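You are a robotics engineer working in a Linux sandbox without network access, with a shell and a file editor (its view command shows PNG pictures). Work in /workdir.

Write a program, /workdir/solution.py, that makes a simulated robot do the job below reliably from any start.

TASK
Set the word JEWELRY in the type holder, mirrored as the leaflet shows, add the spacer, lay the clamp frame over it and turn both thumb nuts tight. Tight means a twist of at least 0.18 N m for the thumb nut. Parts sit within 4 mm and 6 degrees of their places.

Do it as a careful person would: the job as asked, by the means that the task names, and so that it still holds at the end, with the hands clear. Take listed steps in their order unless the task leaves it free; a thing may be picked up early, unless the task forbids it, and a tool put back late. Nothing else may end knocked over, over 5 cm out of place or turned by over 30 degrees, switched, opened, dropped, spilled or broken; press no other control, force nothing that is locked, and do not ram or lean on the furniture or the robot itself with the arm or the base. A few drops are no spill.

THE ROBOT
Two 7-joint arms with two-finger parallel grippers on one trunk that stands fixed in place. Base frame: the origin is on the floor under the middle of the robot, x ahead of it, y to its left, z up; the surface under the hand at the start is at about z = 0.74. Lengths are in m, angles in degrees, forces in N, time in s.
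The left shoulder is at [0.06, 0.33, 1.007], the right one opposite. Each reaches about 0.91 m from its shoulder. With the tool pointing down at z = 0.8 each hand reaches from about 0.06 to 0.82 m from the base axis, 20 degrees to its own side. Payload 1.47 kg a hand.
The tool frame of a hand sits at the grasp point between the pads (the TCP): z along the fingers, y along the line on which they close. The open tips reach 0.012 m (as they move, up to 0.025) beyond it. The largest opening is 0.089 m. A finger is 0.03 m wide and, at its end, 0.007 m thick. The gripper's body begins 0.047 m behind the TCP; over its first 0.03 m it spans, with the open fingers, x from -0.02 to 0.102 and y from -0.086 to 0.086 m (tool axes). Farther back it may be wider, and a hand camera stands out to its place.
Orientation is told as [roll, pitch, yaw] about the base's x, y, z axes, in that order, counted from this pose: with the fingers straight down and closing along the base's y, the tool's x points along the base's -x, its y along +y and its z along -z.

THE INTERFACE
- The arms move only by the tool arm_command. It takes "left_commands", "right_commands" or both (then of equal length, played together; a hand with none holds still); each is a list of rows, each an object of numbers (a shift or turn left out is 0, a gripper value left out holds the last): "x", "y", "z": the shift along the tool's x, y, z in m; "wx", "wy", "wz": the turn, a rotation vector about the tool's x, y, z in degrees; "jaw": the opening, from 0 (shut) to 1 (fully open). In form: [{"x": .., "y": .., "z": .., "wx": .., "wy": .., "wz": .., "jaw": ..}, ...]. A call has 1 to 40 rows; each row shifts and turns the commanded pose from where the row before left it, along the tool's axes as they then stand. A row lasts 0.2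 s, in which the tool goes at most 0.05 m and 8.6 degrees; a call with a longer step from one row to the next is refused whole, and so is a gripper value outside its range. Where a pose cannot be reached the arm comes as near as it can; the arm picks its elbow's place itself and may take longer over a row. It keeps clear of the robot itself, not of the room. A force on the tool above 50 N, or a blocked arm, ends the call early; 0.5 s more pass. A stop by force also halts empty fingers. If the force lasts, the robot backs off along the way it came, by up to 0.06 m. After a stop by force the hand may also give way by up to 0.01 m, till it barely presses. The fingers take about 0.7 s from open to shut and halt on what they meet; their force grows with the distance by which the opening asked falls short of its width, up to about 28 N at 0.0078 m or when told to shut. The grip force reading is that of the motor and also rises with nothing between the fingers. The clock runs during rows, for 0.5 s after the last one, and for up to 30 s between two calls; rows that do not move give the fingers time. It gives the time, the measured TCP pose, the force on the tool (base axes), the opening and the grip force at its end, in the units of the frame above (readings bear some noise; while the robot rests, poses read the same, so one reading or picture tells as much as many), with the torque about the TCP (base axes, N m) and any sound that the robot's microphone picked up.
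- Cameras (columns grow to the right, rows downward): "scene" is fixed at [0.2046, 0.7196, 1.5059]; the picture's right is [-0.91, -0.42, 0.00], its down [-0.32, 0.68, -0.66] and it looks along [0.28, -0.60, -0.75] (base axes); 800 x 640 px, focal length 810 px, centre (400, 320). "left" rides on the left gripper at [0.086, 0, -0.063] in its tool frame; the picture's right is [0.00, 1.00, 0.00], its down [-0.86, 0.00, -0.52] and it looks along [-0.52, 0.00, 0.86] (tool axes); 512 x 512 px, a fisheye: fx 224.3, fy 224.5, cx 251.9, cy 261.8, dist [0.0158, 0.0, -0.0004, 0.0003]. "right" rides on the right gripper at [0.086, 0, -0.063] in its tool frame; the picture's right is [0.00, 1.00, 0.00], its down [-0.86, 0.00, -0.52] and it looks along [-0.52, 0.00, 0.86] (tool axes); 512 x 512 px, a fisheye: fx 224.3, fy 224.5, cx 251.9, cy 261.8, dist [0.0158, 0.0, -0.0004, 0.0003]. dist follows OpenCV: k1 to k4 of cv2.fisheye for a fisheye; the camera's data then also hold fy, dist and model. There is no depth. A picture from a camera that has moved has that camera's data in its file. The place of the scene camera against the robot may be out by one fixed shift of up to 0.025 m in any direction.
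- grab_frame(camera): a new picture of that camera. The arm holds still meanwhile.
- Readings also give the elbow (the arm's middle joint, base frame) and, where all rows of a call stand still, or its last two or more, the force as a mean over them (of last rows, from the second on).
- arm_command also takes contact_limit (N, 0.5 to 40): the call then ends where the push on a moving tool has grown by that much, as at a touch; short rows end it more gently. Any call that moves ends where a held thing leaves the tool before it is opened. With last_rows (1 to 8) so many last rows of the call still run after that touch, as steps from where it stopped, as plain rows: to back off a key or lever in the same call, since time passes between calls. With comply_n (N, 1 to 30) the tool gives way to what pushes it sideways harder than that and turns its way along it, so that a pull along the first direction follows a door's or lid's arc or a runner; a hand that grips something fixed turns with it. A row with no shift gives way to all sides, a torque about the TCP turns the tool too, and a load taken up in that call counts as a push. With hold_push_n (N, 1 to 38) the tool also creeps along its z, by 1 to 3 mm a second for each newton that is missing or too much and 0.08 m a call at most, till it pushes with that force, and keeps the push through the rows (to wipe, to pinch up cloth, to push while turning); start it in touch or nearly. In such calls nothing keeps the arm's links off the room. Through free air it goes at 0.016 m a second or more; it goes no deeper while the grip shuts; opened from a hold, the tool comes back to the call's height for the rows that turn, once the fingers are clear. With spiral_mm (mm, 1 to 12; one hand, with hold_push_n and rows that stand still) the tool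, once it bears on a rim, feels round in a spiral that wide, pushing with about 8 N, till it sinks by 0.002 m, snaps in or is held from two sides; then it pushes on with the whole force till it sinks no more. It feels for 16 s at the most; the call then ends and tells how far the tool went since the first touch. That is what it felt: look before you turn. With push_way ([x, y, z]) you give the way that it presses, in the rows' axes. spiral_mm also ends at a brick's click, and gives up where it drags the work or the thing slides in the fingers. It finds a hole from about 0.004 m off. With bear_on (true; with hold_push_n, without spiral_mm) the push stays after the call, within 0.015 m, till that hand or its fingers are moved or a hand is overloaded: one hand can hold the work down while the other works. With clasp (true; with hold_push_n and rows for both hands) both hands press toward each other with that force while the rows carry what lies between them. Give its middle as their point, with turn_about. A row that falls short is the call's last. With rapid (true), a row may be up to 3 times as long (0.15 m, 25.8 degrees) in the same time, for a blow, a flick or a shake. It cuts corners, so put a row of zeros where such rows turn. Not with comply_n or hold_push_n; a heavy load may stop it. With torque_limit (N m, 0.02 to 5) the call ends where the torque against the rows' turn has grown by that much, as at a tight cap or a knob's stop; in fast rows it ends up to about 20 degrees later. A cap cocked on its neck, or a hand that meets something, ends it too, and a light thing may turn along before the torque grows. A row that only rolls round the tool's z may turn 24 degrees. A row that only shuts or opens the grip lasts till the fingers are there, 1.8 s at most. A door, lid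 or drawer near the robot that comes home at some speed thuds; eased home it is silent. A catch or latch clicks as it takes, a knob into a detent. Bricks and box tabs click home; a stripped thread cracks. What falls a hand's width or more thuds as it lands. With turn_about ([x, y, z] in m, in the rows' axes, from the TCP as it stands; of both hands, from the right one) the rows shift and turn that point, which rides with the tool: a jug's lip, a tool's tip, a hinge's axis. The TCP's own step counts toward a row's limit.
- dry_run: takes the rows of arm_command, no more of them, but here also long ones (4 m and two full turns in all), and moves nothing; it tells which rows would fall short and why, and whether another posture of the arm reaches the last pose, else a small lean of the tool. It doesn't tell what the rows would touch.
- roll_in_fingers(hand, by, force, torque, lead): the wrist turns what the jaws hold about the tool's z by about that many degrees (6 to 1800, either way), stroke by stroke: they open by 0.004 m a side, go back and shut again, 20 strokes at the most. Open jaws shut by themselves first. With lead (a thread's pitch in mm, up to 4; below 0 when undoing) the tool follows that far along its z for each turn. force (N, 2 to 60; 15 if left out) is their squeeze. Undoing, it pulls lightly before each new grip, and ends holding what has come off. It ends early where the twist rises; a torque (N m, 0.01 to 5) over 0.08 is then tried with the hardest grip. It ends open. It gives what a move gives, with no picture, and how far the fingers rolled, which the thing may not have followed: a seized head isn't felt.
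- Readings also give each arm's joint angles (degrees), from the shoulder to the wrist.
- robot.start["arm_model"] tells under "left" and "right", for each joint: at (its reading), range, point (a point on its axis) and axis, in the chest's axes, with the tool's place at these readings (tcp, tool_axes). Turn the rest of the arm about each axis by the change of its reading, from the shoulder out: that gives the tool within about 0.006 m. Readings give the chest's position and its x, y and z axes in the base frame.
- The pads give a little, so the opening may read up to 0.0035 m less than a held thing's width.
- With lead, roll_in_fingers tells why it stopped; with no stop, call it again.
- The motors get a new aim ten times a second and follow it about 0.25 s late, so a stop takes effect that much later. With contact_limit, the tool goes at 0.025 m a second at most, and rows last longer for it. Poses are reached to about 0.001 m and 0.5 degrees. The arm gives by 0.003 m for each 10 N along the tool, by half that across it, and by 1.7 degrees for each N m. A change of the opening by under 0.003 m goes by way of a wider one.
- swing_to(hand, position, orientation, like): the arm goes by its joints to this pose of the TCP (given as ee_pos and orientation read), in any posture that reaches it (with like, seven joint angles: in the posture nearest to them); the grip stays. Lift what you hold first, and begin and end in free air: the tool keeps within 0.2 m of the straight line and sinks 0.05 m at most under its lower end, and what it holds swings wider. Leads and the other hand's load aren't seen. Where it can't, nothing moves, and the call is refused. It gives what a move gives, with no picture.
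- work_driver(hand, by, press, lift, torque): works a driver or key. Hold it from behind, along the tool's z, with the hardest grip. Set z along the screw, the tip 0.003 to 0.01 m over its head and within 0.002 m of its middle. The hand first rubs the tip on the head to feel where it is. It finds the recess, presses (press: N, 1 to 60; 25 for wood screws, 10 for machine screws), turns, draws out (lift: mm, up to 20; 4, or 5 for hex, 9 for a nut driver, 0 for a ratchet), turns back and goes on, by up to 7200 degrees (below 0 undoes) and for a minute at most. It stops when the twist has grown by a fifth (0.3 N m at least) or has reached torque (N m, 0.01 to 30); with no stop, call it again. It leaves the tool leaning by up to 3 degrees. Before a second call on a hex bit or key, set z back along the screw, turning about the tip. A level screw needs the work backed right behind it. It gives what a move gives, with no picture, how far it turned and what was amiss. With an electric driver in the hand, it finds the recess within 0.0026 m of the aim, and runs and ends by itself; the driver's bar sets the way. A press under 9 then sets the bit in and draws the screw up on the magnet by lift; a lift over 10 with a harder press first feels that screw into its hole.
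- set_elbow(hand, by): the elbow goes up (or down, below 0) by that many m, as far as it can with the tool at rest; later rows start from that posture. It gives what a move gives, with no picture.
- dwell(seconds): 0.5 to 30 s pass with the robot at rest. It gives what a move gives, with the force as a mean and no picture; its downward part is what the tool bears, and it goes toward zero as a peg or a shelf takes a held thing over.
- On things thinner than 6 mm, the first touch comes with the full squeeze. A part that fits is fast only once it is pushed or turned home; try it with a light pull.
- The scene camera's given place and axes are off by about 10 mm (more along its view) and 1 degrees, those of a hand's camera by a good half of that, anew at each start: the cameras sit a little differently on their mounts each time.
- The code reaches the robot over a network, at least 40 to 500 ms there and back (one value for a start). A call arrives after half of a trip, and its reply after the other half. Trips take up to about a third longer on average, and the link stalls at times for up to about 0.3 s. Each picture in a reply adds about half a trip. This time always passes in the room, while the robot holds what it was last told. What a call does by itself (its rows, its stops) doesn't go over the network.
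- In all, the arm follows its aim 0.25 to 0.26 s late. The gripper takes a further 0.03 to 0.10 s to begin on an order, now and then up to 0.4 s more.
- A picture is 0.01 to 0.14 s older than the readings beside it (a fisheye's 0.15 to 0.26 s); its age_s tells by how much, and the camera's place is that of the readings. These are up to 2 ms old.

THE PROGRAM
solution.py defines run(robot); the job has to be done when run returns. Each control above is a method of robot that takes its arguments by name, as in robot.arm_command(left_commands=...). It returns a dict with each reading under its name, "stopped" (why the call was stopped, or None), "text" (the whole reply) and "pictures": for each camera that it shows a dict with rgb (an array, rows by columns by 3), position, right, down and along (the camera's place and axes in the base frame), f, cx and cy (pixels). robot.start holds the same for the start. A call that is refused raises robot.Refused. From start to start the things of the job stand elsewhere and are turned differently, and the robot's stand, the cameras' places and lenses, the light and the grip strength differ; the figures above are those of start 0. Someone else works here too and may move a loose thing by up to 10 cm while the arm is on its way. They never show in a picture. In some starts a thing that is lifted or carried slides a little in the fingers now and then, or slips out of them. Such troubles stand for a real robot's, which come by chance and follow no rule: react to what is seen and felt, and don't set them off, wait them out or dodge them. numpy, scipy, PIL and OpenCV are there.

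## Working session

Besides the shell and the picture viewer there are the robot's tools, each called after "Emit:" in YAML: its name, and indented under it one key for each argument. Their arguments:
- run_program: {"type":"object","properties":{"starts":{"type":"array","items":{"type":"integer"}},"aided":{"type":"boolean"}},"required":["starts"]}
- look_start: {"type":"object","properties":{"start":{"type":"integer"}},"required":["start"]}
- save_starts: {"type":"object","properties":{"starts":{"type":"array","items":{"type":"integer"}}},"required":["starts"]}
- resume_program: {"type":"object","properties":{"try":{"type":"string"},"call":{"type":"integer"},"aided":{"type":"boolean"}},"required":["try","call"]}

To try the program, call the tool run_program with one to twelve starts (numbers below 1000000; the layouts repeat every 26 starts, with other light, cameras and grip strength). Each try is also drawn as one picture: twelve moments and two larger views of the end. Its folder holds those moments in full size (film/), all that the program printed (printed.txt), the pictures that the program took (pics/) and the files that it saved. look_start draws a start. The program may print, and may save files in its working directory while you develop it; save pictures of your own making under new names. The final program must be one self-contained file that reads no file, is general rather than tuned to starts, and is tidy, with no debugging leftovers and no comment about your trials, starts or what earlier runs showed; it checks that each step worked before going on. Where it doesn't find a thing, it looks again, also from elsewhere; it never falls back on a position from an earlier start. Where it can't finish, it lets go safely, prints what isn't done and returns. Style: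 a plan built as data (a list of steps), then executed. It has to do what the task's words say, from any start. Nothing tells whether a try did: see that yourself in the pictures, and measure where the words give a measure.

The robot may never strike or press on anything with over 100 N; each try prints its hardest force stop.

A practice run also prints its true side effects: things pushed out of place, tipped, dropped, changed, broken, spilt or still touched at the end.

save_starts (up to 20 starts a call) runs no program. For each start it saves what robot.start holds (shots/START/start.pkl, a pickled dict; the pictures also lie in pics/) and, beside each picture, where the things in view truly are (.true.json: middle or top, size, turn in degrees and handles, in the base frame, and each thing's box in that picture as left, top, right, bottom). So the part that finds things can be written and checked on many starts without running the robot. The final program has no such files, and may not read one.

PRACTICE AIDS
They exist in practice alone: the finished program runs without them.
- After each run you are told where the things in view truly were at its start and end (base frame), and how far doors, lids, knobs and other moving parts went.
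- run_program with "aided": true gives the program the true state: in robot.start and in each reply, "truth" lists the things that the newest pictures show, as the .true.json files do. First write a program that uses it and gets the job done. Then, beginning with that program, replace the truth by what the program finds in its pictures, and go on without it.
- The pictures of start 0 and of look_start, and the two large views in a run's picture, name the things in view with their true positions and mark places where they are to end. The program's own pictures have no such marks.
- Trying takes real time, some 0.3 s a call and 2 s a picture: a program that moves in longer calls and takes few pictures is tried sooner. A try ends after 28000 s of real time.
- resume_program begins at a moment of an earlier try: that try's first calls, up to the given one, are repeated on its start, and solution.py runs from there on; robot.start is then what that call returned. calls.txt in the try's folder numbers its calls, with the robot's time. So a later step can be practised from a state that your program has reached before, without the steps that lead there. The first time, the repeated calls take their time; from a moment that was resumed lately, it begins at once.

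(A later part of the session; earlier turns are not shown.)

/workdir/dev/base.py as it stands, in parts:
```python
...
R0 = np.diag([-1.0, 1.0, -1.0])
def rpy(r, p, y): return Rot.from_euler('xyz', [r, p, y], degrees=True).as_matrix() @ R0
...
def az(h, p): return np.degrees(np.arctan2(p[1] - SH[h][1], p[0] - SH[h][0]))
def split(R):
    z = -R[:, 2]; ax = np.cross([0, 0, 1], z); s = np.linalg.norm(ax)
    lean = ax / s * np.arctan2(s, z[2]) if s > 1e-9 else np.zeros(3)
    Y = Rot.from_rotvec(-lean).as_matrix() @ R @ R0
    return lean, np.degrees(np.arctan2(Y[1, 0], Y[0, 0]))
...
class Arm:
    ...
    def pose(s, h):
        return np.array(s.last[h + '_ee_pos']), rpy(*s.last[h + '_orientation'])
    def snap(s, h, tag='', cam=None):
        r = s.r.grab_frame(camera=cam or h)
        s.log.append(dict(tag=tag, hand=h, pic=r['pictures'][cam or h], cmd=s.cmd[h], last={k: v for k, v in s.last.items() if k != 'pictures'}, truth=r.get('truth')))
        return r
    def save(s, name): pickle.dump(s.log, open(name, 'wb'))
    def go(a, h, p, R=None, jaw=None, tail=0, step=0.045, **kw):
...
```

```bash
cd /workdir; ls runs; cut -c1-170 runs/*_start18/printed.txt | head -30
```

```text
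003_start6
004_start0
005_start0
006_start18
006_start6
006_start7
go right 7 [ 0.3    -0.4219  0.9987] err [ 0.  -1.9 -1.3] [ 0.2 -0.2  0.1]  st 0.300 F [-0.1, -0.1, 0.4] w 0.0885 J [  47  -70  -42  145  -39   97 -156] 2.1
go left 6 [0.5005 0.3302 0.9295] err [ 0.5  0.2 -0.5] [-0.1  0.1 -0.1]  st 0.321 F [0.0, -0.9, -0.2] w 0.089 J [  61  -27  -60  142  -38   39 -128] 4.0
go left 5 [0.7026 0.2978 0.9309] err [ 2.6 -2.2  0.9] [-0.2 -0.  -0.1]  st 0.510 F [0.5, -1.0, 0.8] w 0.089 J [ 138  -36 -124   97  -40   49 -130] 6.3
go left 5 [0.7007 0.0818 0.9316] err [0.7 1.8 1.6] [ 0.1 -0.   0.2]  st 0.555 F [0.6, 0.9, -0.7] w 0.089 J [ 162  -45 -124   83  -46   56 -131] 9.0
go left 5 [0.5003 0.0487 0.9313] err [ 0.3 -1.3  1.3] [-0.2 -0.   0.1]  st 0.396 F [0.3, 0.1, -0.7] w 0.089 J [ 129  -21  -93  126  -35   39 -130] 11.8
go left 4 [0.5842 0.0491 0.8201] err [ 0.2 -0.9  0.1] [0.1 0.  0. ]  st 0.522 F [0.4, -0.3, -0.2] w 0.089 J [ 168  -47 -127   94  -42   61 -127] 14.3
go left 11 [0.5841 0.1    0.8204] err [0.1 0.  0.4] [0.2 0.1 0.2]  st 0.500 F [0.3, 0.1, 0.7] w 0.089 J [ 163  -41 -130  100  -37   57  -43] 17.6
go left 9 [0.5434 0.049  0.8604] err [-0.6 -1.   0.4] [-0.2 -0.1  0.2]  st 0.441 F [0.2, -0.3, 0.1] w 0.089 J [ 159  -28 -125  116  -36   40   25] 20.4
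go left 16 [ 0.585  -0.001   0.8199] err [ 1.  -1.  -0.1] [ 0.  -0.1  0.3]  st 0.547 F [-0.7, -0.9, 0.4] w 0.089 J [ 174  -53 -126   85  -45   65  147] 24.6
go left 31 [0.7324 0.0519 0.8176] err [ 0.4 -0.1  0.6] [-0.3 -0.1 -0. ]  st 0.619 F [-0.2, 0.5, 0.1] w 0.089 J [ 174  -77 -106   54  -73   77 -109] 31.9
go left 9 [0.681  0.0636 0.8172] err [ 1.  -1.4  0.2] [-0.1  0.1 -0. ]  st 0.601 F [-0.3, -0.2, -0.7] w 0.089 J [ 170  -72 -110   63  -65   82  -40] 35.6
go left 22 [0.6802 0.0636 0.8166] err [ 0.2 -1.4 -0.4] [0.  0.  0.1]  st 0.601 F [0.3, -0.2, 0.9] w 0.089 J [ 175  -63 -127   64  -48   73  136] 41.0
go left 31 [0.7472 0.1909 0.8167] err [-0.8 -1.1 -0.3] [-0.1  0.2  0.1]  st 0.619 F [0.3, 0.8, 0.1] w 0.089 J [ 163  -77 -105   54  -71   84 -124] 48.2
go left 7 [0.4699 0.2124 0.8179] err [-0.1 -1.6  0.9] [-0.2 -0.2 -0. ]  st 0.355 F [0.0, -0.6, 0.3] w 0.089 J [ 115  -67  -89  131  -71   76 -142] 50.6
go left 22 [0.4699 0.2128 0.8188] err [-0.1 -1.2  1.8] [0.  0.1 0. ]  st 0.355 F [0.3, -0.2, 0.1] w 0.089 J [116 -39 -98 133 -50  53  26] 56.1
go left 19 [0.7492 0.2408 0.8182] err [ 0.2 -1.2  1.2] [-0.1  0.1 -0.1]  st 0.612 F [-0.3, 0.7, -0.3] w 0.089 J [ 157  -75 -107   57  -69   83 -150] 61.0
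go left 34 [0.5567 0.2549 0.8261] err [-0.3 -2.1  1.1] [0.2 0.2 0.2]  st 0.431 F [0.3, 0.2, -0.8] w 0.089 J [ 136  -30 -123  118  -34   50  126] 68.8
go left 22 [0.5568 0.2552 0.8263] err [-0.2 -1.8  1.3] [-0.   0.2 -0. ]  st 0.431 F [0.3, 0.1, -0.1] w 0.089 J [ 122  -56 -100  115  -61   69  -38] 74.2
go left 10 [0.5124 0.2586 0.8218] err [ 0.4 -1.4  0.8] [0.2 0.3 0.2]  st 0.386 F [-0.1, 0.2, -0.1] w 0.089 J [ 117  -40 -103  126  -50   56   35] 77.3
go left 22 [0.5123 0.2586 0.8223] err [ 0.3 -1.4  1.3] [-0.2  0.1 -0.1]  st 0.386 F [0.2, 0.9, -0.5] w 0.089 J [ 113  -67  -90  124  -70   77 -134] 82.7
go left 4 [0.6747 0.2625 0.8266] err [-1.3 -2.5  1.6] [0.2 0.  0.3]  st 0.547 F [1.0, -0.4, 0.2] w 0.089 J [ 139  -72  -99   83  -71   83 -156] 84.7
go left 35 [0.6769 0.3091 0.8255] err [ 0.9 -1.9  0.5] [-0.   0.3  0.3]  st 0.544 F [0.1, -0.6, -0.1] w 0.089 J [ 145  -51 -128   86  -42   65  119] 92.8
go left 22 [0.6751 0.3091 0.8262] err [-0.9 -1.9  1.2] [0.1 0.  0.2]  st 0.544 F [0.0, -1.2, -0.9] w 0.089 J [ 136  -66 -106   85  -64   78  -53] 98.2
go left 3 [0.674  0.3104 0.9257] err [-2.  -0.6  0.7] [0.1 0.1 0.3]  st 0.565 F [-0.5, 0.3, -0.1] w 0.089 J [ 136  -59 -100   79  -58   87  -56] 99.8
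go left 10 [0.2978 0.4478 1.0012] err [-2.2 -2.2  1.2] [ 0.1 -0.2  0.1]  st 0.307 F [1.1, 0.1, -0.2] w 0.089 J [ 52 -77 -44 142 -45 104 -64] 102.7
go right 6 [ 0.4991 -0.3011  0.9332] err [-0.9 -1.1  3.2] [0.1 0.1 0. ]  st 0.322 F [0.3, 0.6, 0.7] w 0.0885 J [  74  -36  -66  140  -50   47 -119] 104.7
go right 5 [ 0.6989 -0.2803  0.9314] err [-1.1 -0.3  1.4] [-0.2  0.1 -0.1]  st 0.511 F [-0.6, 0.0, 0.5] w 0.0885 J [ 134  -42 -114   96  -50   54 -126] 106.7
go right 5 [ 0.7013 -0.0811  0.929 ] err [ 1.3 -1.1 -1. ] [-0.2 -0.1  0.1]  st 0.555 F [-0.7, -0.2, 0.5] w 0.0885 J [ 159  -51 -116   82  -55   60 -127] 109.4
go right 5 [ 0.4992 -0.054   0.9289] err [-0.8 -4.  -1.1] [-0.4 -0.3 -0.3]  st 0.396 F [-0.2, 0.2, 0.7] w 0.0885 J [ 128  -32  -89  125  -50   46 -121] 111.4
go right 4 [0.5854 0.0461 0.8228] err [ 1.4 -3.9  2.8] [ 0.1 -0.1  0.1]  st 0.574 F [-0.3, 0.1, 0.6] w 0.0885 J [ 175  -69 -107   75  -65   80 -115] 113.3
```

```bash
cd /workdir/dev; cat > cam.py <<'E'
import numpy as np, cv2, pickle
from scipy.spatial.transform import Rotation as Rot
class Cam:
    def __init__(s, pic, mount=np.zeros(6)):
        s.pic = pic; s.rgb = pic['rgb']
        A = np.array([pic['right'], pic['down'], pic['along']]).T
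        u, _, vt = np.linalg.svd(A); A = u @ vt
        s.A0, s.c0 = A, np.array(pic['position'])
        s.set(mount)
    def set(s, m):
        s.c = s.c0 + s.A0 @ m[:3]; s.A = s.A0 @ Rot.from_rotvec(m[3:6]).as_matrix(); return s
    def project(s, P):
        q = (np.asarray(P) - s.c) @ s.A; p = s.pic
        r = np.hypot(q[..., 0], q[..., 1]) + 1e-12; th = np.arctan2(r, q[..., 2]); k = p['dist']; t2 = th * th
        d = th * (1 + t2 * (k[0] + t2 * (k[1] + t2 * (k[2] + t2 * k[3])))) / r
        return np.stack([p['f'] * q[..., 0] * d + p['cx'], p['fy'] * q[..., 1] * d + p['cy']], -1)
    def rays(s, uv):
        p = s.pic; uv = np.asarray(uv, float); x = (uv[..., 0] - p['cx']) / p['f']; y = (uv[..., 1] - p['cy']) / p['fy']
        d = np.hypot(x, y) + 1e-12; th = d.copy(); k = p['dist']
        for _ in range(5):
            t2 = th * th; th = d / (1 + t2 * (k[0] + t2 * (k[1] + t2 * (k[2] + t2 * k[3]))))
        return np.stack([x / d * np.sin(th), y / d * np.sin(th), np.cos(th)], -1) @ s.A.T
    def plane(s, o, u, v, nu, nv, res):
        g = np.stack(np.meshgrid((np.arange(nu) - (nu - 1) / 2) * res, (np.arange(nv) - (nv - 1) / 2) * res), -1)
        uv = s.project(np.asarray(o) + g[..., :1] * np.asarray(u) + g[..., 1:] * np.asarray(v)).astype(np.float32)
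        return cv2.remap(s.rgb, uv[..., 0], uv[..., 1], cv2.INTER_CUBIC)
def load(p): return pickle.load(open(p, 'rb'))
def sheet(ims, cols, path='/tmp/a.png'):
    h = max(i.shape[0] for i in ims); w = max(i.shape[1] for i in ims)
    W = np.zeros((-(-len(ims) // cols) * h, cols * w, 3), np.uint8)
    for k, i in enumerate(ims): W[k // cols * h:k // cols * h + i.shape[0], k % cols * w:k % cols * w + i.shape[1]] = i
    cv2.imwrite(path, W[..., ::-1])
def crop(rgb, uv, r, z):
    M = np.array([[z, 0, (r - uv[0]) * z], [0, z, (r - uv[1]) * z]], float)
    return cv2.warpAffine(rgb, M, (int(2 * r * z), int(2 * r * z)), flags=cv2.INTER_CUBIC)
E
python3 -c "
from cam import *
ims=[]
for s in (6,7,18):
    for l in load(f'../runs/006_start{s}/views.pkl'):
        if isinstance(l['tag'],tuple) and 'clamp' not in l['tag'][0]:
            c=Cam(l['pic']); uv=c.project(l['tag'][1])
            if np.linalg.norm(np.array(l['last'][l['hand']+'_ee_pos'])-l['tag'][1])>0.08: continue
            im=crop(c.rgb,uv,36,2.6); cv2.putText(im,f'{s} '+l['tag'][0].replace('letter ','')[:2],(2,14),0,0.5,(255,0,0),1); ims.append(im)
sheet(ims,9)
"
```

```text
(no output)
```

View /tmp/a.png

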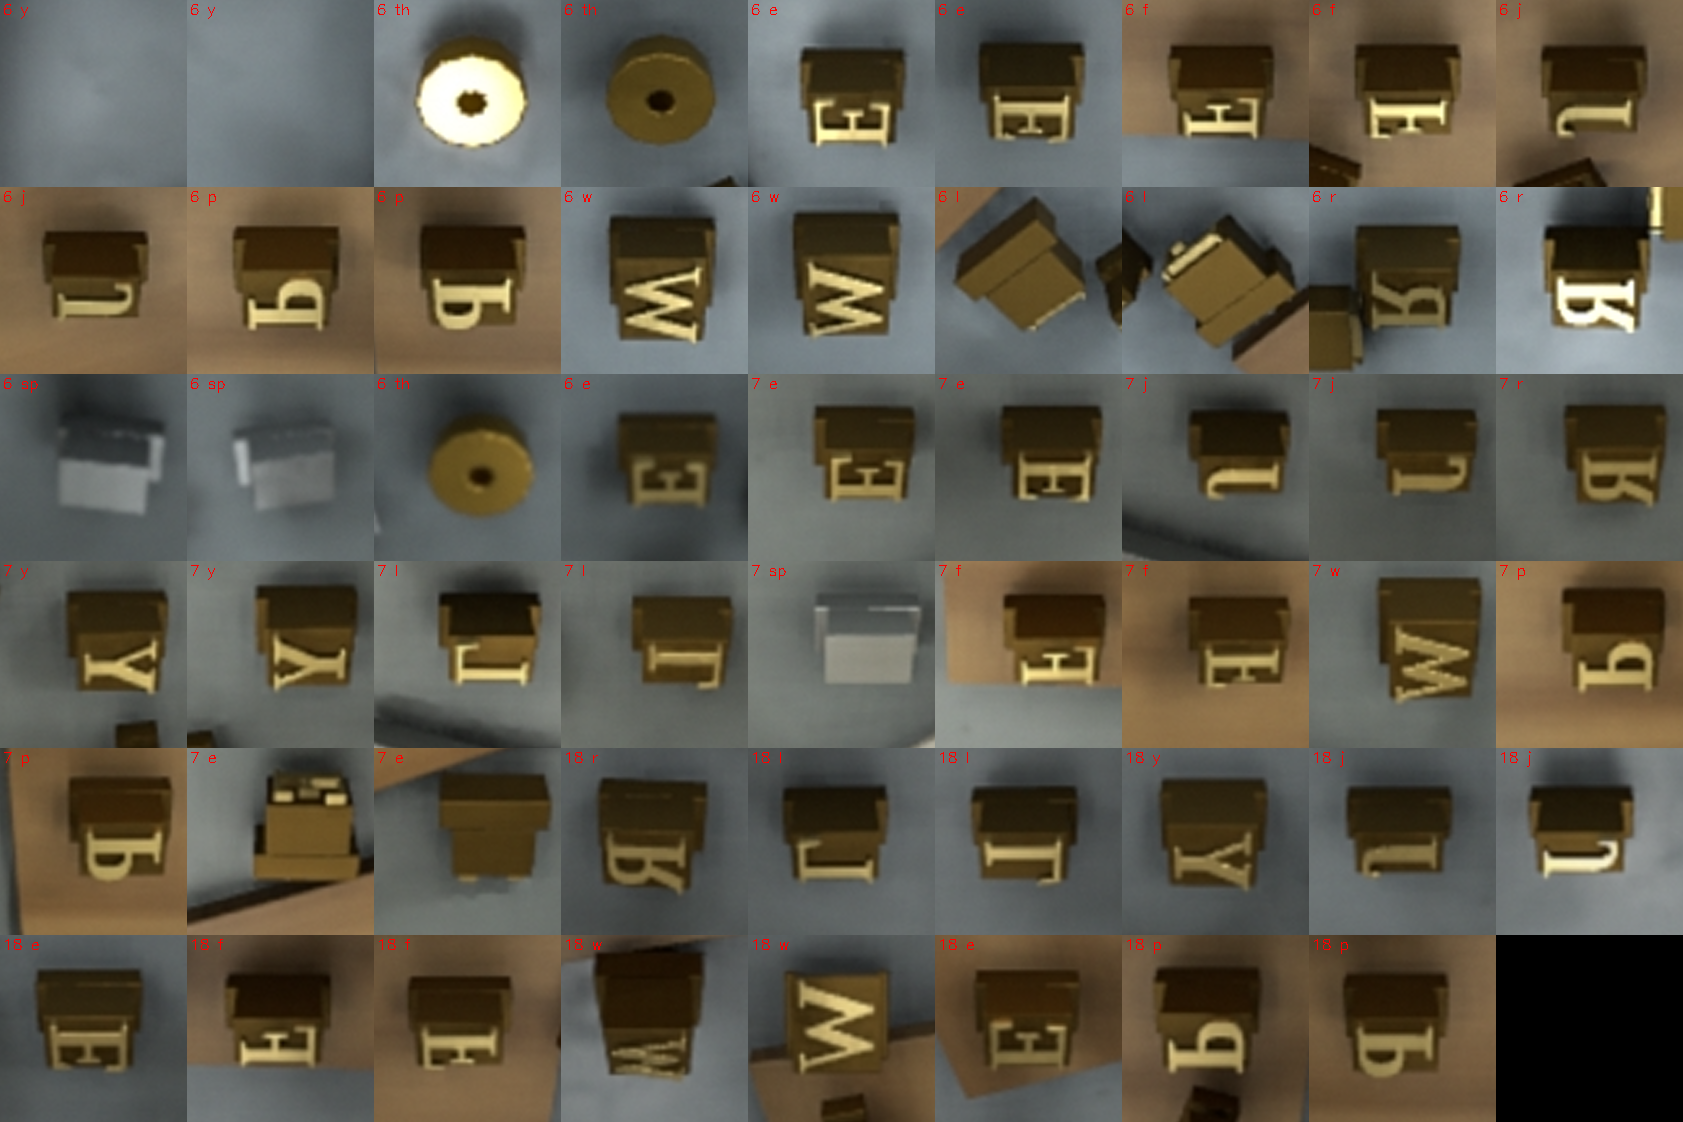

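```bash
cd /workdir/dev; python3 -c "
from cam import *
L=load('../runs/004_start0/explore1.pkl')
ims=[]
for i,uv in ((5,(256,230)),(6,(270,280)),(7,(230,285)),(4,(256,130))):
    ims.append(crop(L[i]['pic']['rgb'],uv,90,3))
for s in (6,):
    for l in load(f'../runs/006_start{s}/views.pkl'):
        if isinstance(l['tag'],tuple) and 'clamp' in l['tag'][0]: ims.append(crop(l['pic']['rgb'],(256,220),180,1.5))
sheet(ims,3)
"
```

```text
(no output)
```

View /tmp/a.png

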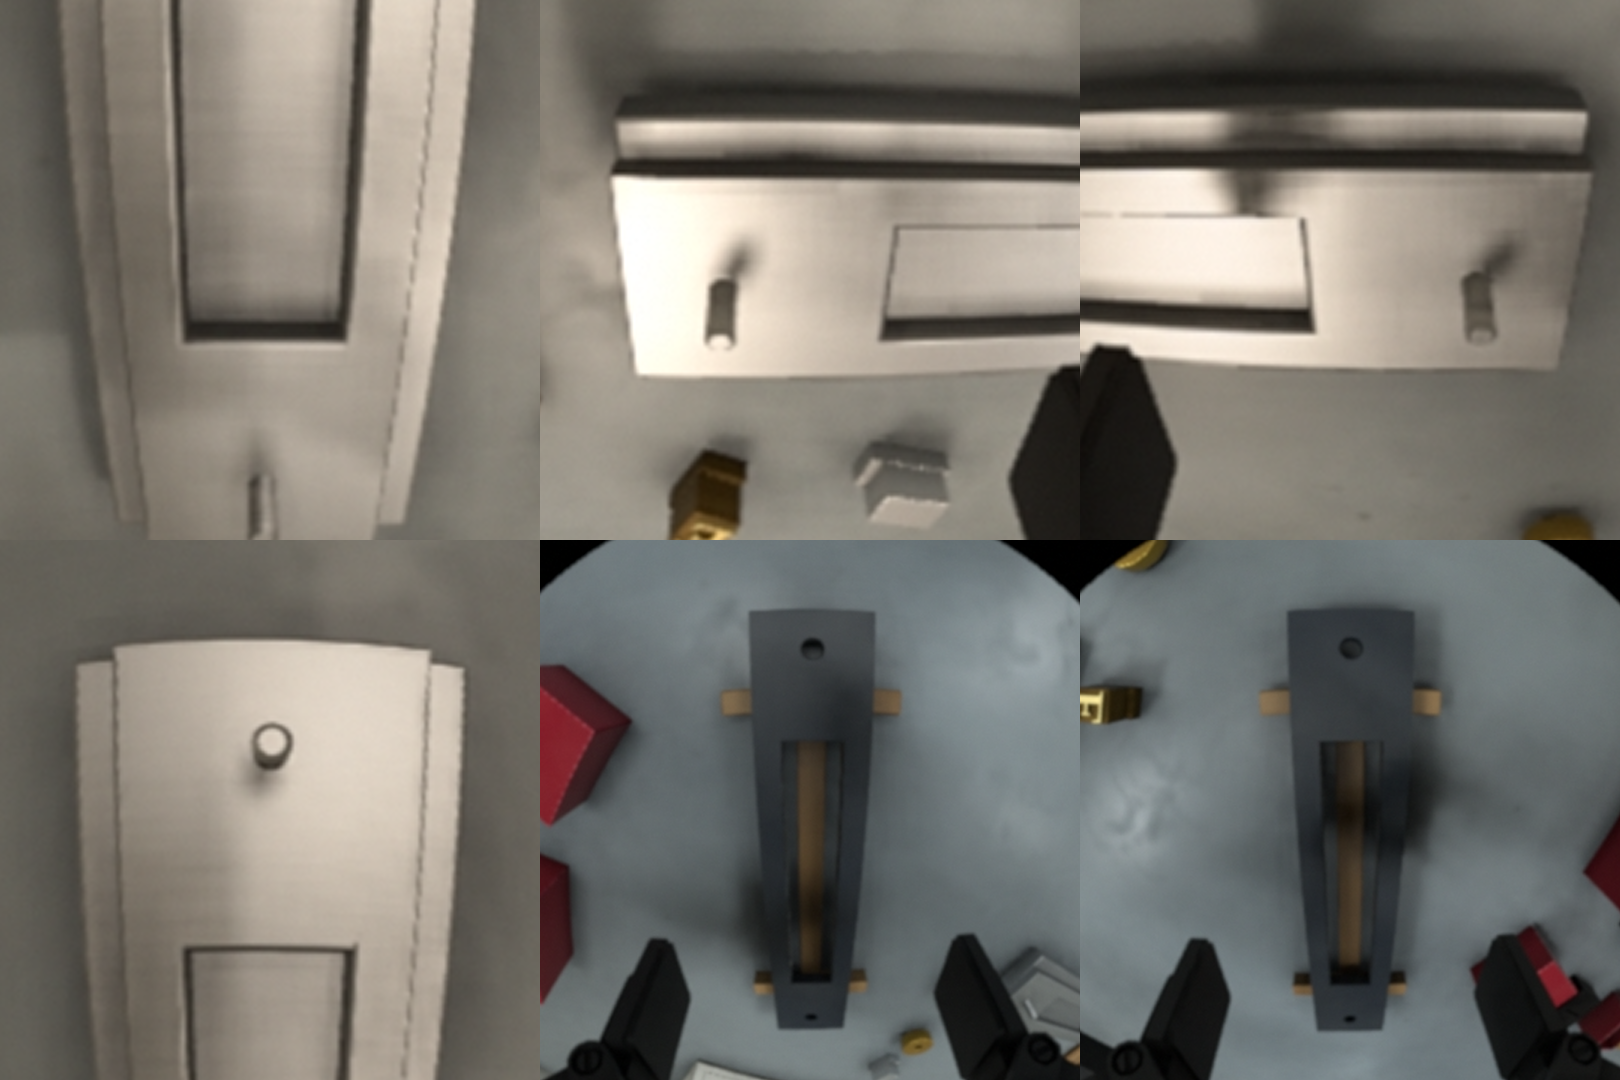

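```bash
cd /workdir/dev; cat > fit.py <<'E'
from cam import *
def seg(a, b, step=0.003, bright=(0, 0, 0), n=None):
    a, b = np.array(a, float), np.array(b, float); L = np.linalg.norm(b - a)
    n = n or max(2, int(round(L / step))); s = (np.arange(n) + 0.5)[:, None] / n
    return np.hstack([a + s * (b - a), np.tile((b - a) / L, (n, 1)), np.tile(bright, (n, 1))])
def rect(a, b, z, sg=0, na=30, nb=8):
    return [seg((-a, s * b, z), (a, s * b, z), bright=(0, s * sg, 0), n=na) for s in (-1, 1)] + [seg((s * a, -b, z), (s * a, b, z), bright=(s * sg, 0, 0), n=nb) for s in (-1, 1)]
def ring(c, r, n=16, sg=0):
    t = np.arange(n) * 2 * np.pi / n; u = np.stack([np.cos(t), np.sin(t), 0 * t], 1)
    return np.hstack([c + r * u, np.cross([0, 0, 1], u), sg * u])
def probe(cam, E, reach):
    P, T, B = E[:, :3], E[:, 3:6], E[:, 6:9]
    uv = cam.project(P); t = cam.project(P + 1e-4 * T) - uv; t /= np.linalg.norm(t, axis=1, keepdims=True) + 1e-12
    n = np.stack([-t[:, 1], t[:, 0]], 1)
    sg = np.sign(((cam.project(P + 1e-4 * B) - uv) * n).sum(1))
    s = np.arange(-reach - 1, reach + 1.01, 0.5)
    img = cam.rgb.astype(np.float32)
    prof = 0
    for k in (-1, 0, 1):
        q = (uv[:, None] + s[None, :, None] * n[:, None] + k * t[:, None]).astype(np.float32)
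        prof = prof + cv2.remap(img, q[..., 0], q[..., 1], cv2.INTER_CUBIC) / 3
    g = prof[:, 2:] - prof[:, :-2]; s = s[1:-1]
    m = np.where(sg[:, None] != 0, sg[:, None] * g.mean(2), np.sqrt((g ** 2).mean(2)))
    pk = (m[:, 1:-1] >= m[:, :-2]) & (m[:, 1:-1] > m[:, 2:])
    sc = np.where(pk, np.sqrt(np.maximum(m[:, 1:-1], 0)) * np.exp(-0.5 * (s[1:-1] / reach) ** 2), 0)
    i = sc.argmax(1) + 1; r = np.arange(len(P))
    a, b, c = m[r, i - 1], m[r, i], m[r, i + 1]
    off = s[i] + 0.25 * (a - c) / np.minimum(a - 2 * b + c, -1e-6)
    w = np.where(sc.max(1) > 0, np.clip((b - 2) / 8, 0, 1), 0)
    w *= np.hypot(uv[:, 0] - 256, uv[:, 1] - 260) < 240
    return uv + np.clip(off, -reach, reach)[:, None] * n, n, w
def hidden(c, P, boxes):
    out = np.zeros(len(P), bool)
    for lo, hi in boxes:
        d = c - P; d = np.where(abs(d) < 1e-9, 1e-9, d)
        t1, t2 = (np.array(lo) - P) / d, (np.array(hi) - P) / d
        a, b = np.minimum(t1, t2).max(1), np.maximum(t1, t2).min(1)
        out |= (b > np.maximum(a, 0)) & (a < 1)
    return out
def place(E, R, p): return np.hstack([E[:, :3] @ R.T + p, E[:, 3:6] @ R.T, E[:, 6:9] @ R.T])
def Rz(d): return Rot.from_euler('z', d, degrees=True).as_matrix()
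def fingermask(cam, P):
    uv = cam.project(P); return (uv[:, 1] > 425) | ((uv[:, 1] > 295) & (abs(uv[:, 0] - 256) > 68))
def solve(x, sig, world, reaches, vis):
    """world(x) -> list of (cam, edges); vis(x) -> list of masks"""
    x0 = x.copy()
    for reach in reaches:
        ms = vis(x); obs = [probe(c, E[m], reach) if m.any() else (np.zeros((0,2)),np.zeros((0,2)),np.zeros(0)) for (c, E), m in zip(world(x), ms)]
        w0 = np.concatenate([o[2] for o in obs])
        res = lambda x: np.concatenate([((c.project(E[m, :3]) - o[0]) * o[1]).sum(1) for (c, E), m, o in zip(world(x), ms, obs)])
        r = res(x); J = np.stack([(res(x + np.eye(len(x))[i] * sig[i] * 1e-3) - r) / 1e-3 for i in range(len(x))], 1)
        d = np.zeros(len(x))
        for _ in range(6):
            w = w0 / (1 + ((r + J @ d) / (0.25 * reach)) ** 2) / 0.5 ** 2
            d = -np.linalg.solve(J.T @ (J * w[:, None]) + np.eye(len(x)), J.T @ (w * r) + (x - x0) / sig)
        x = x + d * sig
    return x, r + J @ d, w0, ms
def draw(cam, E, uv, r, z):
    im = crop(cam.rgb, uv, r, z)
    for q in (cam.project(E[:, :3]) - uv + r) * z: cv2.circle(im, (int(round(q[0])), int(round(q[1]))), 1, (255, 0, 0), -1)
    return im
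E
cat > g1.py <<'E'
from fit import *
import sys
np.set_printoptions(precision=2, suppress=True, linewidth=200)
def model(d):
    L, W, h2, D, h1, S, r, fl, fw, fh = d
    E = rect(L/2, W/2, h2, 1) + rect(0.12, D/2, h2) + rect(0.12, 0.035, h1)[:2] + [ring([s*S, 0, 0.038], r) for s in (-1, 1)]
    return np.vstack(E)
def boxes(d):
    L, W, h2, D, h1, S = d[:6]; e = 2e-4
    return [((-0.12+e, -D/2+e, 0), (0.12-e, D/2-e, h2-e))]
sets = {'0': ([l for l in load('../runs/004_start0/explore1.pkl')][:9], (0.534, 0.1))}
for s, c in ((6, (0.634, 0.05)), (7, (0.534, 0.05)), (18, (0.584, 0.05))):
    for h in ('left', 'right'):
        sets[f'{s}{h}'] = ([l for l in load(f'../runs/006_start{s}/views.pkl') if l['tag'] == 'calib' and l['hand'] == h], c)
d0 = np.array([0.133, 0.031, 0.02, 0.052, 0.012, 0.1, 0.002, 0, 0, 0])
out = {}
for name, (ls, c) in sets.items():
    cams = [Cam(l['pic']) for l in ls]
    # coarse: mount translation by brute force
    E = place(model(d0), Rz(-90), [*c, 0.74]); E = E[:76]
    best = (-1e9,)
    gs = [cv2.GaussianBlur(cm.rgb.astype(np.float32).mean(2), (0, 0), 1.5) for cm in cams]
    for m in np.mgrid[-12:13:2, -12:13:2, -12:13:3].reshape(3, -1).T * 1e-3:
        sc = 0
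        for cm, g in zip(cams, gs):
            cm.set(np.r_[m, 0, 0, 0]); a = np.clip(cm.project(E[:, :3] + 0.0015 * E[:, 6:9]), 0, 511).astype(int); b = np.clip(cm.project(E[:, :3] - 0.001 * E[:, 6:9]), 0, 511).astype(int)
            sc += np.clip(g[a[:, 1], a[:, 0]] - g[b[:, 1], b[:, 0]], -15, 15).sum()
        if sc > best[0]: best = (sc, m)
    def world(x):
        E = place(model(x[9:]), Rz(x[8]), [x[6], x[7], 0.74]); return [(cm.set(x[:6]), E) for cm in cams]
    def vis(x):
        M = model(x[9:]); return [~hidden(Rz(x[8]).T @ (cm.c - [x[6], x[7], 0.74]), M[:, :3], boxes(x[9:])) & ~fingermask(cm, E[:, :3]) for cm, E in world(x)]
    x = np.r_[best[1], 0, 0, 0, c, -90, d0]
    sig = np.r_[[0.006] * 3, [0.02] * 3, 0.002, 0.002, 1, [0.002] * 10]
    x, r, w, ms = solve(x, sig, world, [6, 5, 4, 4, 3, 3, 2, 2, 2, 1.5, 1.5], vis)
    print(name, 'mount', x[:3] * 1e3, np.degrees(x[3:6]), 'pose', x[6:8] * 1e3, '%.2f' % x[8], 'dims', x[9:16] * 1e3, 'med %.2f' % np.median(abs(r[w > 0.5])))
    out[name] = x
    if name == '0': sheet([draw(cm, E[m], (256, 240), 170, 2.2) for (cm, E), m in list(zip(world(x), ms))[3:7]], 2)
pickle.dump(out, open('mounts.pkl', 'wb'))
E
python3 g1.py
```

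```text
0 mount [-3.65  0.09  3.81] [-0.27  0.44  0.22] pose [534.35 100.3 ] -90.53 dims [130.42  30.68  20.59  52.36  12.73  98.66   1.49] med 0.41
6left mount [0.04 3.27 8.78] [ 0.57 -0.6   0.07] pose [633.57  49.08] -90.39 dims [130.6   30.54  21.05  50.9   10.87  99.21   1.78] med 0.26
6right mount [-2.09  3.77  0.48] [ 0.56  0.03 -0.13] pose [633.34  50.53] -89.42 dims [130.98  30.67  19.85  51.1   11.53  96.96   0.01] med 0.30
7left mount [-7.63  2.81  2.64] [-0.6   0.48 -0.09] pose [533.88  50.35] -89.86 dims [130.74  30.5   20.47  51.28  11.59  98.85   1.69] med 0.31
7right mount [-0.71  7.64  1.99] [-0.16  0.81 -0.61] pose [533.63  50.39] -89.11 dims [130.57  30.64  20.64  51.54  11.05  99.06   1.82] med 0.25
18left mount [1.76 4.35 5.99] [0.02 0.03 0.21] pose [584.16  50.52] -90.17 dims [130.54  30.36  23.7   51.32  14.35 100.3    1.58] med 0.32
18right mount [-0.74  1.02 11.2 ] [ 0.14  0.68 -1.54] pose [582.77  49.54] -88.76 dims [131.26  30.78  22.12  51.54  14.26  98.89   0.  ] med 0.28
```

View /tmp/a.png

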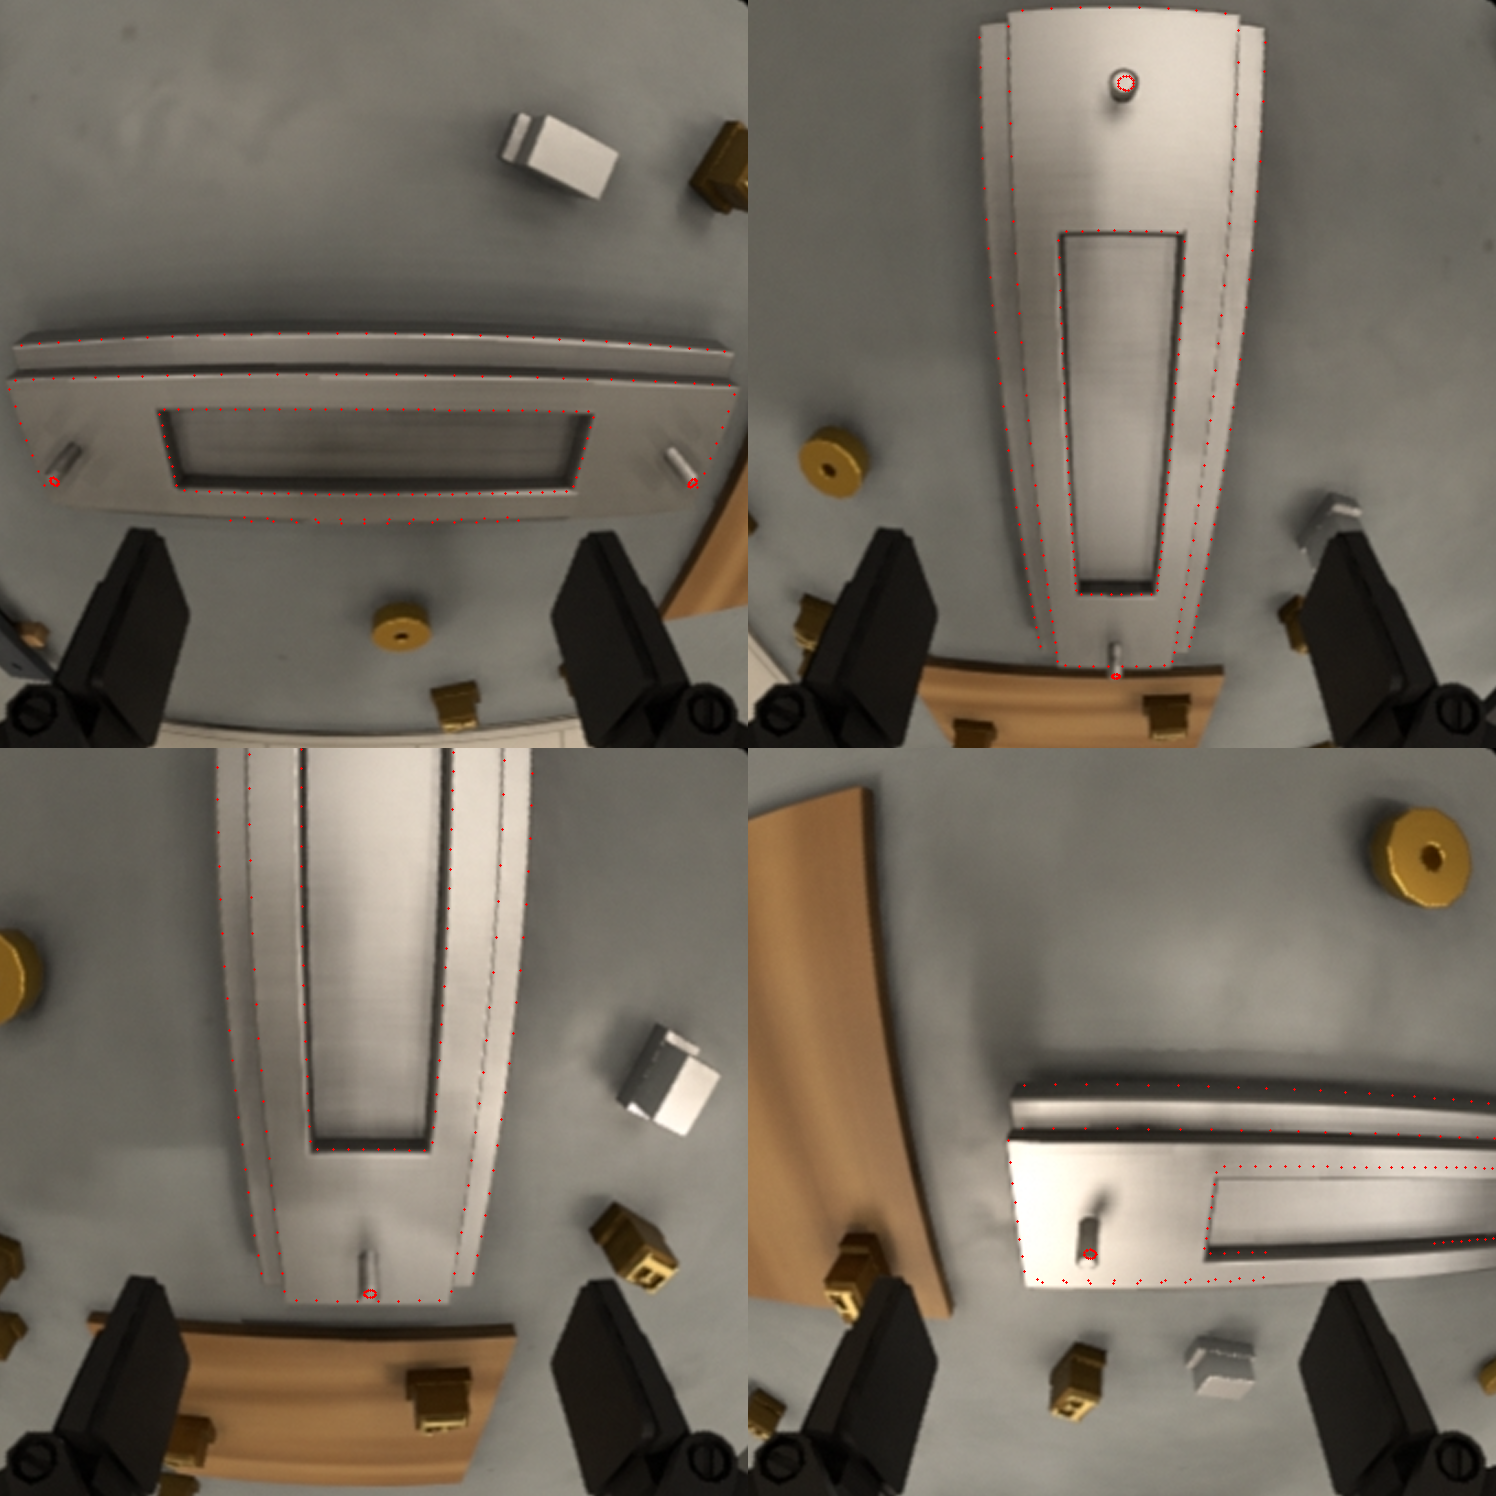

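```bash
cd /workdir/dev; cat > g2.py <<'E'
from fit import *
np.set_printoptions(precision=2, suppress=True, linewidth=200)
L=load('../runs/004_start0/explore1.pkl')
g=[cv2.cvtColor(l['pic']['rgb'],cv2.COLOR_RGB2GRAY) for l in L]
pts=np.array([[[429,128]],[[108,313]],[[228,241]],[[283,241]],[[110,70]]],np.float32)
for k in (9,10,11,12):
    q,_,_=cv2.calcOpticalFlowPyrLK(g[8],g[k],pts,None); print((q-pts).ravel())
src=open('g1.py').read().split('out = {}')[0]; exec(src)
M=pickle.load(open('mounts.pkl','rb'))
d=np.array([0.1305,0.0306,0.02,0.0512,0.0115,0.099,0.0017,0,0,0])
for name,(ls,c) in sets.items():
    print(name)
    for l in ls:
        cm=Cam(l['pic'],M[name][:6])
        def world(x): return [(cm,place(model(d),Rz(x[3])@Rot.from_rotvec([x[4],x[5],0]).as_matrix(),x[:3]))]
        def vis(x): return [~hidden(Rz(x[3]).T@(cm.c-x[:3]),model(d)[:,:3],boxes(d))&~fingermask(cm,world(x)[0][1][:,:3])]
        x,r,w,ms=solve(np.r_[c,0.74,-90,0,0],np.r_[[0.005]*3,2,1e-4,1e-4],world,[8,8,6,5,4,4,3,3,2,2,2,1.5,1.5],vis)
        print('   ',l['last'][l['hand']+'_orientation'],(x[:3]-[*c,0.74])*1e3,'%.2f'%(x[3]+90),'med %.2f'%np.median(abs(r[w>.5])))
E
python3 g2.py
```

```text
[-0.83 -0.26 59.52 23.52 -2.13  1.67 -0.98  1.18 -2.13  1.6 ]
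[-0.77 -0.21 82.62 10.44 -2.58  2.04 -1.26  1.07 -1.95  1.48]
[ -0.8   -0.26 107.81 -32.11  21.07 137.06  -1.26   1.14  -2.08   1.57]
[ -0.86  -0.22 108.69  -8.03  -1.65   1.29  -1.24   1.22  -2.2    1.72]
0
    [0.1, 0.1, 0.1] [ 1.38 -0.06 -0.86] -0.33 med 0.21
    [0.0, -24.9, 0.1] [0.08 0.45 0.3 ] -0.28 med 0.38
    [-0.1, 24.8, -0.1] [-0.46 -0.32 -0.35] -0.59 med 0.27
    [-0.1, 0.1, 0.0] [0.13 0.12 0.22] -0.90 med 0.42
    [-0.2, 0.1, 89.9] [0.46 0.48 0.6 ] -0.54 med 0.21
    [0.1, -0.3, 90.0] [0.69 1.09 1.03] -0.30 med 0.33
    [0.1, 0.0, 180.0] [-3.44  0.53  0.32] -0.75 med 0.32
    [-0.1, -0.1, -180.0] [-0.52  0.12 -0.28] -1.09 med 0.51
    [-0.1, -0.2, -90.0] [0.6  0.5  0.99] -0.39 med 0.49
6left
    [0.0, 0.1, 0.0] [-0.37 -0.74  0.73] -0.16 med 0.41
    [0.0, 0.1, 90.0] [-0.42 -1.    0.17] -0.41 med 0.32
    [-0.6, 11.9, 150.1] [-0.41 -1.11 -0.1 ] -0.39 med 0.25
    [-0.2, 0.1, -89.7] [-0.41 -0.9   0.55] -0.44 med 0.41
6right
    [0.0, -0.1, -0.1] [-1.08  0.68  0.47] 0.75 med 0.55
    [0.1, 0.1, -90.0] [-0.64  0.69  0.2 ] 0.49 med 0.29
    [-1.2, 12.2, -150.3] [-0.78  0.28 -0.25] 0.62 med 0.22
    [-0.2, 0.0, 90.0] [-0.63 -0.36  0.2 ] 0.57 med 0.18
7left
    [-0.3, 0.1, 0.0] [-0.27  0.47  0.37] 0.28 med 0.47
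    [0.0, 0.3, 90.0] [-0.15  0.28  0.45] 0.14 med 0.22
    [0.8, 12.0, 150.3] [-0.16  0.23 -0.36] 0.23 med 0.20
    [0.0, 0.3, -90.0] [-0.08  0.44  0.82] -0.02 med 0.39
7right
    [0.1, 0.0, 0.2] [-0.29  0.46  0.38] 0.99 med 0.52
    [0.0, -0.2, -89.9] [-0.38  0.67  0.32] 0.88 med 0.38
    [-2.5, 11.7, -150.5] [-0.33  0.32  0.1 ] 0.96 med 0.21
    [-1.5, -0.7, 105.3] [-0.29  0.36  0.26] 0.82 med 0.22
18left
    [0.1, 0.0, 0.0] [0.36 0.84 3.57] -0.17 med 0.59
    [0.1, -0.2, 90.2] [0.1  0.14 3.56] -0.20 med 0.32
    [0.1, 12.2, 150.2] [0.27 0.68 2.81] -0.11 med 0.23
    [0.1, 0.0, -89.7] [0.2  0.27 3.74] -0.26 med 0.45
18right
    [0.1, -0.1, 0.1] [-1.03  0.61  1.86] 1.33 med 0.38
    [0.2, 0.1, -89.9] [-1.07 -0.42  3.36] 1.18 med 0.37
    [-1.7, 11.9, -150.3] [-1.19 -0.3   2.68] 1.34 med 0.20
    [-4.3, 0.2, 131.2] [-0.94 -0.24  3.18] 1.18 med 0.22
```

```bash
cd /workdir; cat >> dev/base.py <<'E'
    def fine(a, h, p, R=None, tol=0.0005):
        if R is None: R = a.cmd[h][1]
        for i in range(4):
            q, Rq = a.pose(h)
            if np.linalg.norm(q - p) < tol and Rot.from_matrix(Rq @ R.T).magnitude() < 0.005: break
            g = 0.8 if i == 0 else 0.5
            c, Rc = a.cmd[h]
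            a.go(h, c + g * (p - q), Rot.from_rotvec(g * Rot.from_matrix(R @ Rq.T).as_rotvec()).as_matrix() @ Rc, tail=1)
        a.cmd[h] = (np.array(p), R)
    def swing(a, h, p, R):
        sg = 1 if h == 'left' else -1
        yaw = split(R)[1]; z = az(h, p)
        j7 = (sg * (yaw - z)) % 360 - 180
        o = Rot.from_matrix(R @ R0).as_euler('xyz', degrees=True)
        a.last = a.r.swing_to(hand=h, position=[float(v) for v in p], orientation=[float(v) for v in o], like=[float(-sg * z), 15, 0, 100, 0, 70, float(j7)])
        a.cmd[h] = (np.array(p), R); print('swing', h, a.last['time'], a.last[h + '_ee_pos'], a.last[h + '_joint angles'])
E
cat dev/base.py > solution.py; cat >> solution.py <<'E'
import sys
def run(robot):
    sys.stdout = open('log.txt', 'w', buffering=1)
    a = Arm(robot)
    T = {t['name']: t for t in robot.start['truth']}
    Z = np.array([0, 0, 1.0])
    a.swing('right', [0.5, -0.35, 1.0], rpy(0, 0, -90))
    a.swing('left', [0.55, 0.25, 0.95], rpy(0, 0, 90))
    h = 'left'
    print(robot.dry_run(left_commands=[{'y': -0.3}, {'z': 0.05}]))
    print(robot.dry_run(left_commands=[{'y': -0.01}, {'wz': 300}]))
    hc = np.array([0.534, 0.1, 0.74])
    # heights
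    for dy, dx in ((0, 0), (0.083, 0)):
        p = hc + [dx, dy, 0.062]
        a.go(h, p, rpy(0, 0, 90 if dy == 0 else 0), jaw=0.0, tail=3); a.snap(h, 'closed')
        a.go(h, p - 0.04 * Z, contact_limit=3); a.last = robot.dwell(seconds=0.5); print('touch', a.last[h + '_ee_pos'], a.last[h + '_contact_force'])
        a.go(h, p + 0.01 * Z)
    def pick(t, yaw, off, tip, jaw):
        c = np.array(t['centre']); c[2] = t['foot_top_z'][0]
        R = rpy(0, 0, yaw)
        p = c - off * R[:, 0] + Z * (tip + 0.025)
        a.go(h, a.cmd[h][0] * [1, 1, 0] + Z * 0.85); a.go(h, p * [1, 1, 0] + Z * 0.85, R, jaw=jaw)
        a.go(h, p + 0.025 * Z, tail=2); a.fine(h, p + 0.025 * Z); a.snap(h, 'pre')
        a.go(h, p, contact_limit=5)
        a.go(h, p, jaw=0.0, tail=3); print(a.last[h + '_grasp_force'], a.last[h + '_wrist_torque']); a.snap(h, 'grip')
        a.go(h, p + 0.06 * Z, tail=2); a.snap(h, 'held')
    x = 0.064
    for name, w, off in (('letter j type', 0.012, 0.0), ('letter e type', 0.015, 0.0095)):
        t = [t for t in robot.start['truth'] if t['name'] == name][0]
        pick(t, t['yaw'] + 180, off, 0.010, 0.4)
        R = rpy(0, 0, 90)
        p = hc + [0, -(x - w / 2 - 0.003), 0] - off * R[:, 0] + Z * (0.022 + 0.035)
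        x -= w
        a.go(h, p + 0.04 * Z, R); a.go(h, p + 0.005 * Z, tail=2); a.fine(h, p + 0.005 * Z); a.snap(h, 'over')
        for k in range(3): a.go(h, a.cmd[h][0] - 0.002 * Z)
        a.go(h, a.cmd[h][0] - 0.015 * Z, contact_limit=3); a.last = robot.dwell(seconds=0.5); print('touch', a.last[h + '_ee_pos'], a.last[h + '_contact_force'], a.last[h + '_wrist_torque'])
        a.go(h, a.cmd[h][0] + 0.0007 * Z)
        a.go(h, a.cmd[h][0] + [0, -0.008, 0], step=0.001, contact_limit=4); a.last = robot.dwell(seconds=0.5); print('side', a.last[h + '_ee_pos'], a.last[h + '_contact_force'], a.last[h + '_wrist_torque'])
        a.snap(h, 'in')
        a.go(h, a.cmd[h][0], jaw=0.35, tail=2); a.go(h, a.cmd[h][0] + 0.04 * Z, tail=2); r = a.snap(h, 'after')
        print([t for t in r['truth'] if t['name'] == name])
    a.go(h, [0.5, 0.4, 0.95])
    h = 'right'
    t = T['clamp frame']
    c = np.array(t['centre']); R = rpy(0, 0, t['yaw']); p = c + Z * (0.0235 - 0.0025)
    a.go(h, p + 0.08 * Z, R, jaw=0.7); a.go(h, p + 0.02 * Z, tail=2); a.fine(h, p + 0.02 * Z); a.snap(h, 'pre'); a.go(h, p, contact_limit=5)
    a.go(h, p, jaw=0, tail=3); a.go(h, p + 0.08 * Z, tail=2); a.snap(h, 'held')
    R = rpy(0, 0, -90); p = hc + Z * (0.024 + 0.021)
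    a.go(h, p + 0.08 * Z, R); a.go(h, p + 0.024 * Z, tail=2); a.fine(h, p + 0.024 * Z); a.snap(h, 'over')
    a.go(h, p - 0.005 * Z, contact_limit=5); a.last = robot.dwell(seconds=0.5); print('touch', a.last[h + '_ee_pos'], a.last[h + '_contact_force'], a.last[h + '_wrist_torque']); a.snap(h, 'in')
    a.go(h, a.cmd[h][0], jaw=0.62, tail=2); a.go(h, a.cmd[h][0] + 0.04 * Z, tail=2); r = a.snap(h, 'after')
    print([t for t in r['truth'] if t['name'] == 'clamp frame'])
    t = [t for t in robot.start['truth'] if t['name'] == 'thumb nut'][1]
    pick(t, -90, 0, 0.007, 0.45)
    p = hc + [0, -0.099, 0] + Z * (0.038 + 0.032)
    a.go(h, p + 0.03 * Z, R); a.go(h, p + 0.005 * Z, tail=2); a.fine(h, p + 0.005 * Z); a.snap(h, 'over')
    a.go(h, p - 0.012 * Z, contact_limit=3); a.last = robot.dwell(seconds=0.5); print('touch', a.last[h + '_ee_pos'], a.last[h + '_contact_force'], a.last[h + '_wrist_torque'])
    a.last = robot.arm_command(right_commands=[{'x': 0.0}] * 3, hold_push_n=5, spiral_mm=3); print(a.last['text']); a.snap(h, 'in')
    for k in range(4):
        a.last = robot.roll_in_fingers(hand=h, by=1800, lead=1.0, torque=0.25); print(a.last['text'])
        r = a.snap(h, 'rolled'); print([t for t in r['truth'] if t['name'] == 'thumb nut'])
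        if a.last['stopped']: break
    a.cmd[h] = a.pose(h)
    a.go(h, a.cmd[h][0] + 0.05 * Z, tail=2); a.snap(h, 'end')
    a.save('views.pkl')
E
```

```text
(no output)
```

Emit:
run_program:
  starts: [0]
  aided: true

```text
start 0: the program ran to its end; ended at 303 s after 133 calls; force stops 0; side effects: none; picture: runs/007_start0/film.png
truly, at the start (base frame, m): letter j type middle [0.715, 0.272, 0.752], turned -86.0 degrees; letter e type middle [0.44, 0.207, 0.752], turned -118.0 degrees; letter w type middle [0.36, 0.416, 0.753], turned -141.0 degrees; letter e type middle [0.661, 0.434, 0.753], turned 93.0 degrees; letter l type middle [0.369, 0.334, 0.752], turned 8.0 degrees; letter r type middle [0.691, 0.222, 0.752], turned 71.0 degrees; letter y type middle [0.719, 0.151, 0.752], turned -161.0 degrees; spacer middle [0.448, 0.147, 0.75], turned 161.0 degrees; clamp frame middle [0.613, -0.147, 0.756], turned 13.0 degrees; thumb nut middle [0.639, 0.114, 0.747], turned -150.0 degrees; thumb nut middle [0.402, -0.039, 0.747], turned -87.0 degrees; letter f type middle [0.504, 0.28, 0.76], turned -88.0 degrees; type holder middle [0.534, 0.1, 0.759], turned -90.0 degrees; type board middle [0.564, 0.33, 0.744], turned -90.0 degrees; frame rest middle [0.613, -0.147, 0.746], turned -77.0 degrees; letter p type middle [0.624, 0.33, 0.76], turned -89.0 degrees
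truly, at the end (base frame, m): letter j type middle [0.534, 0.042, 0.766], turned -90.0 degrees; letter e type middle [0.534, 0.055, 0.766], turned -90.0 degrees; letter w type middle [0.36, 0.416, 0.753], turned -141.0 degrees; letter e type middle [0.661, 0.434, 0.753], turned 93.0 degrees; letter l type middle [0.369, 0.334, 0.752], turned 8.0 degrees; letter r type middle [0.691, 0.222, 0.752], turned 71.0 degrees; letter y type middle [0.719, 0.151, 0.752], turned -161.0 degrees; spacer middle [0.448, 0.147, 0.75], turned 161.0 degrees; clamp frame middle [0.615, -0.151, 0.756], turned 13.0 degrees; thumb nut middle [0.639, 0.114, 0.747], turned -150.0 degrees; thumb nut middle [0.534, 0.001, 0.777], turned -84.0 degrees; type holder middle [0.534, 0.1, 0.759], turned -90.0 degrees; frame rest middle [0.613, -0.147, 0.746], turned -76.0 degrees; letter f type middle [0.504, 0.28, 0.76], turned -88.0 degrees; type board middle [0.564, 0.33, 0.744], turned -90.0 degrees; letter p type middle [0.624, 0.33, 0.76], turned -89.0 degrees
```

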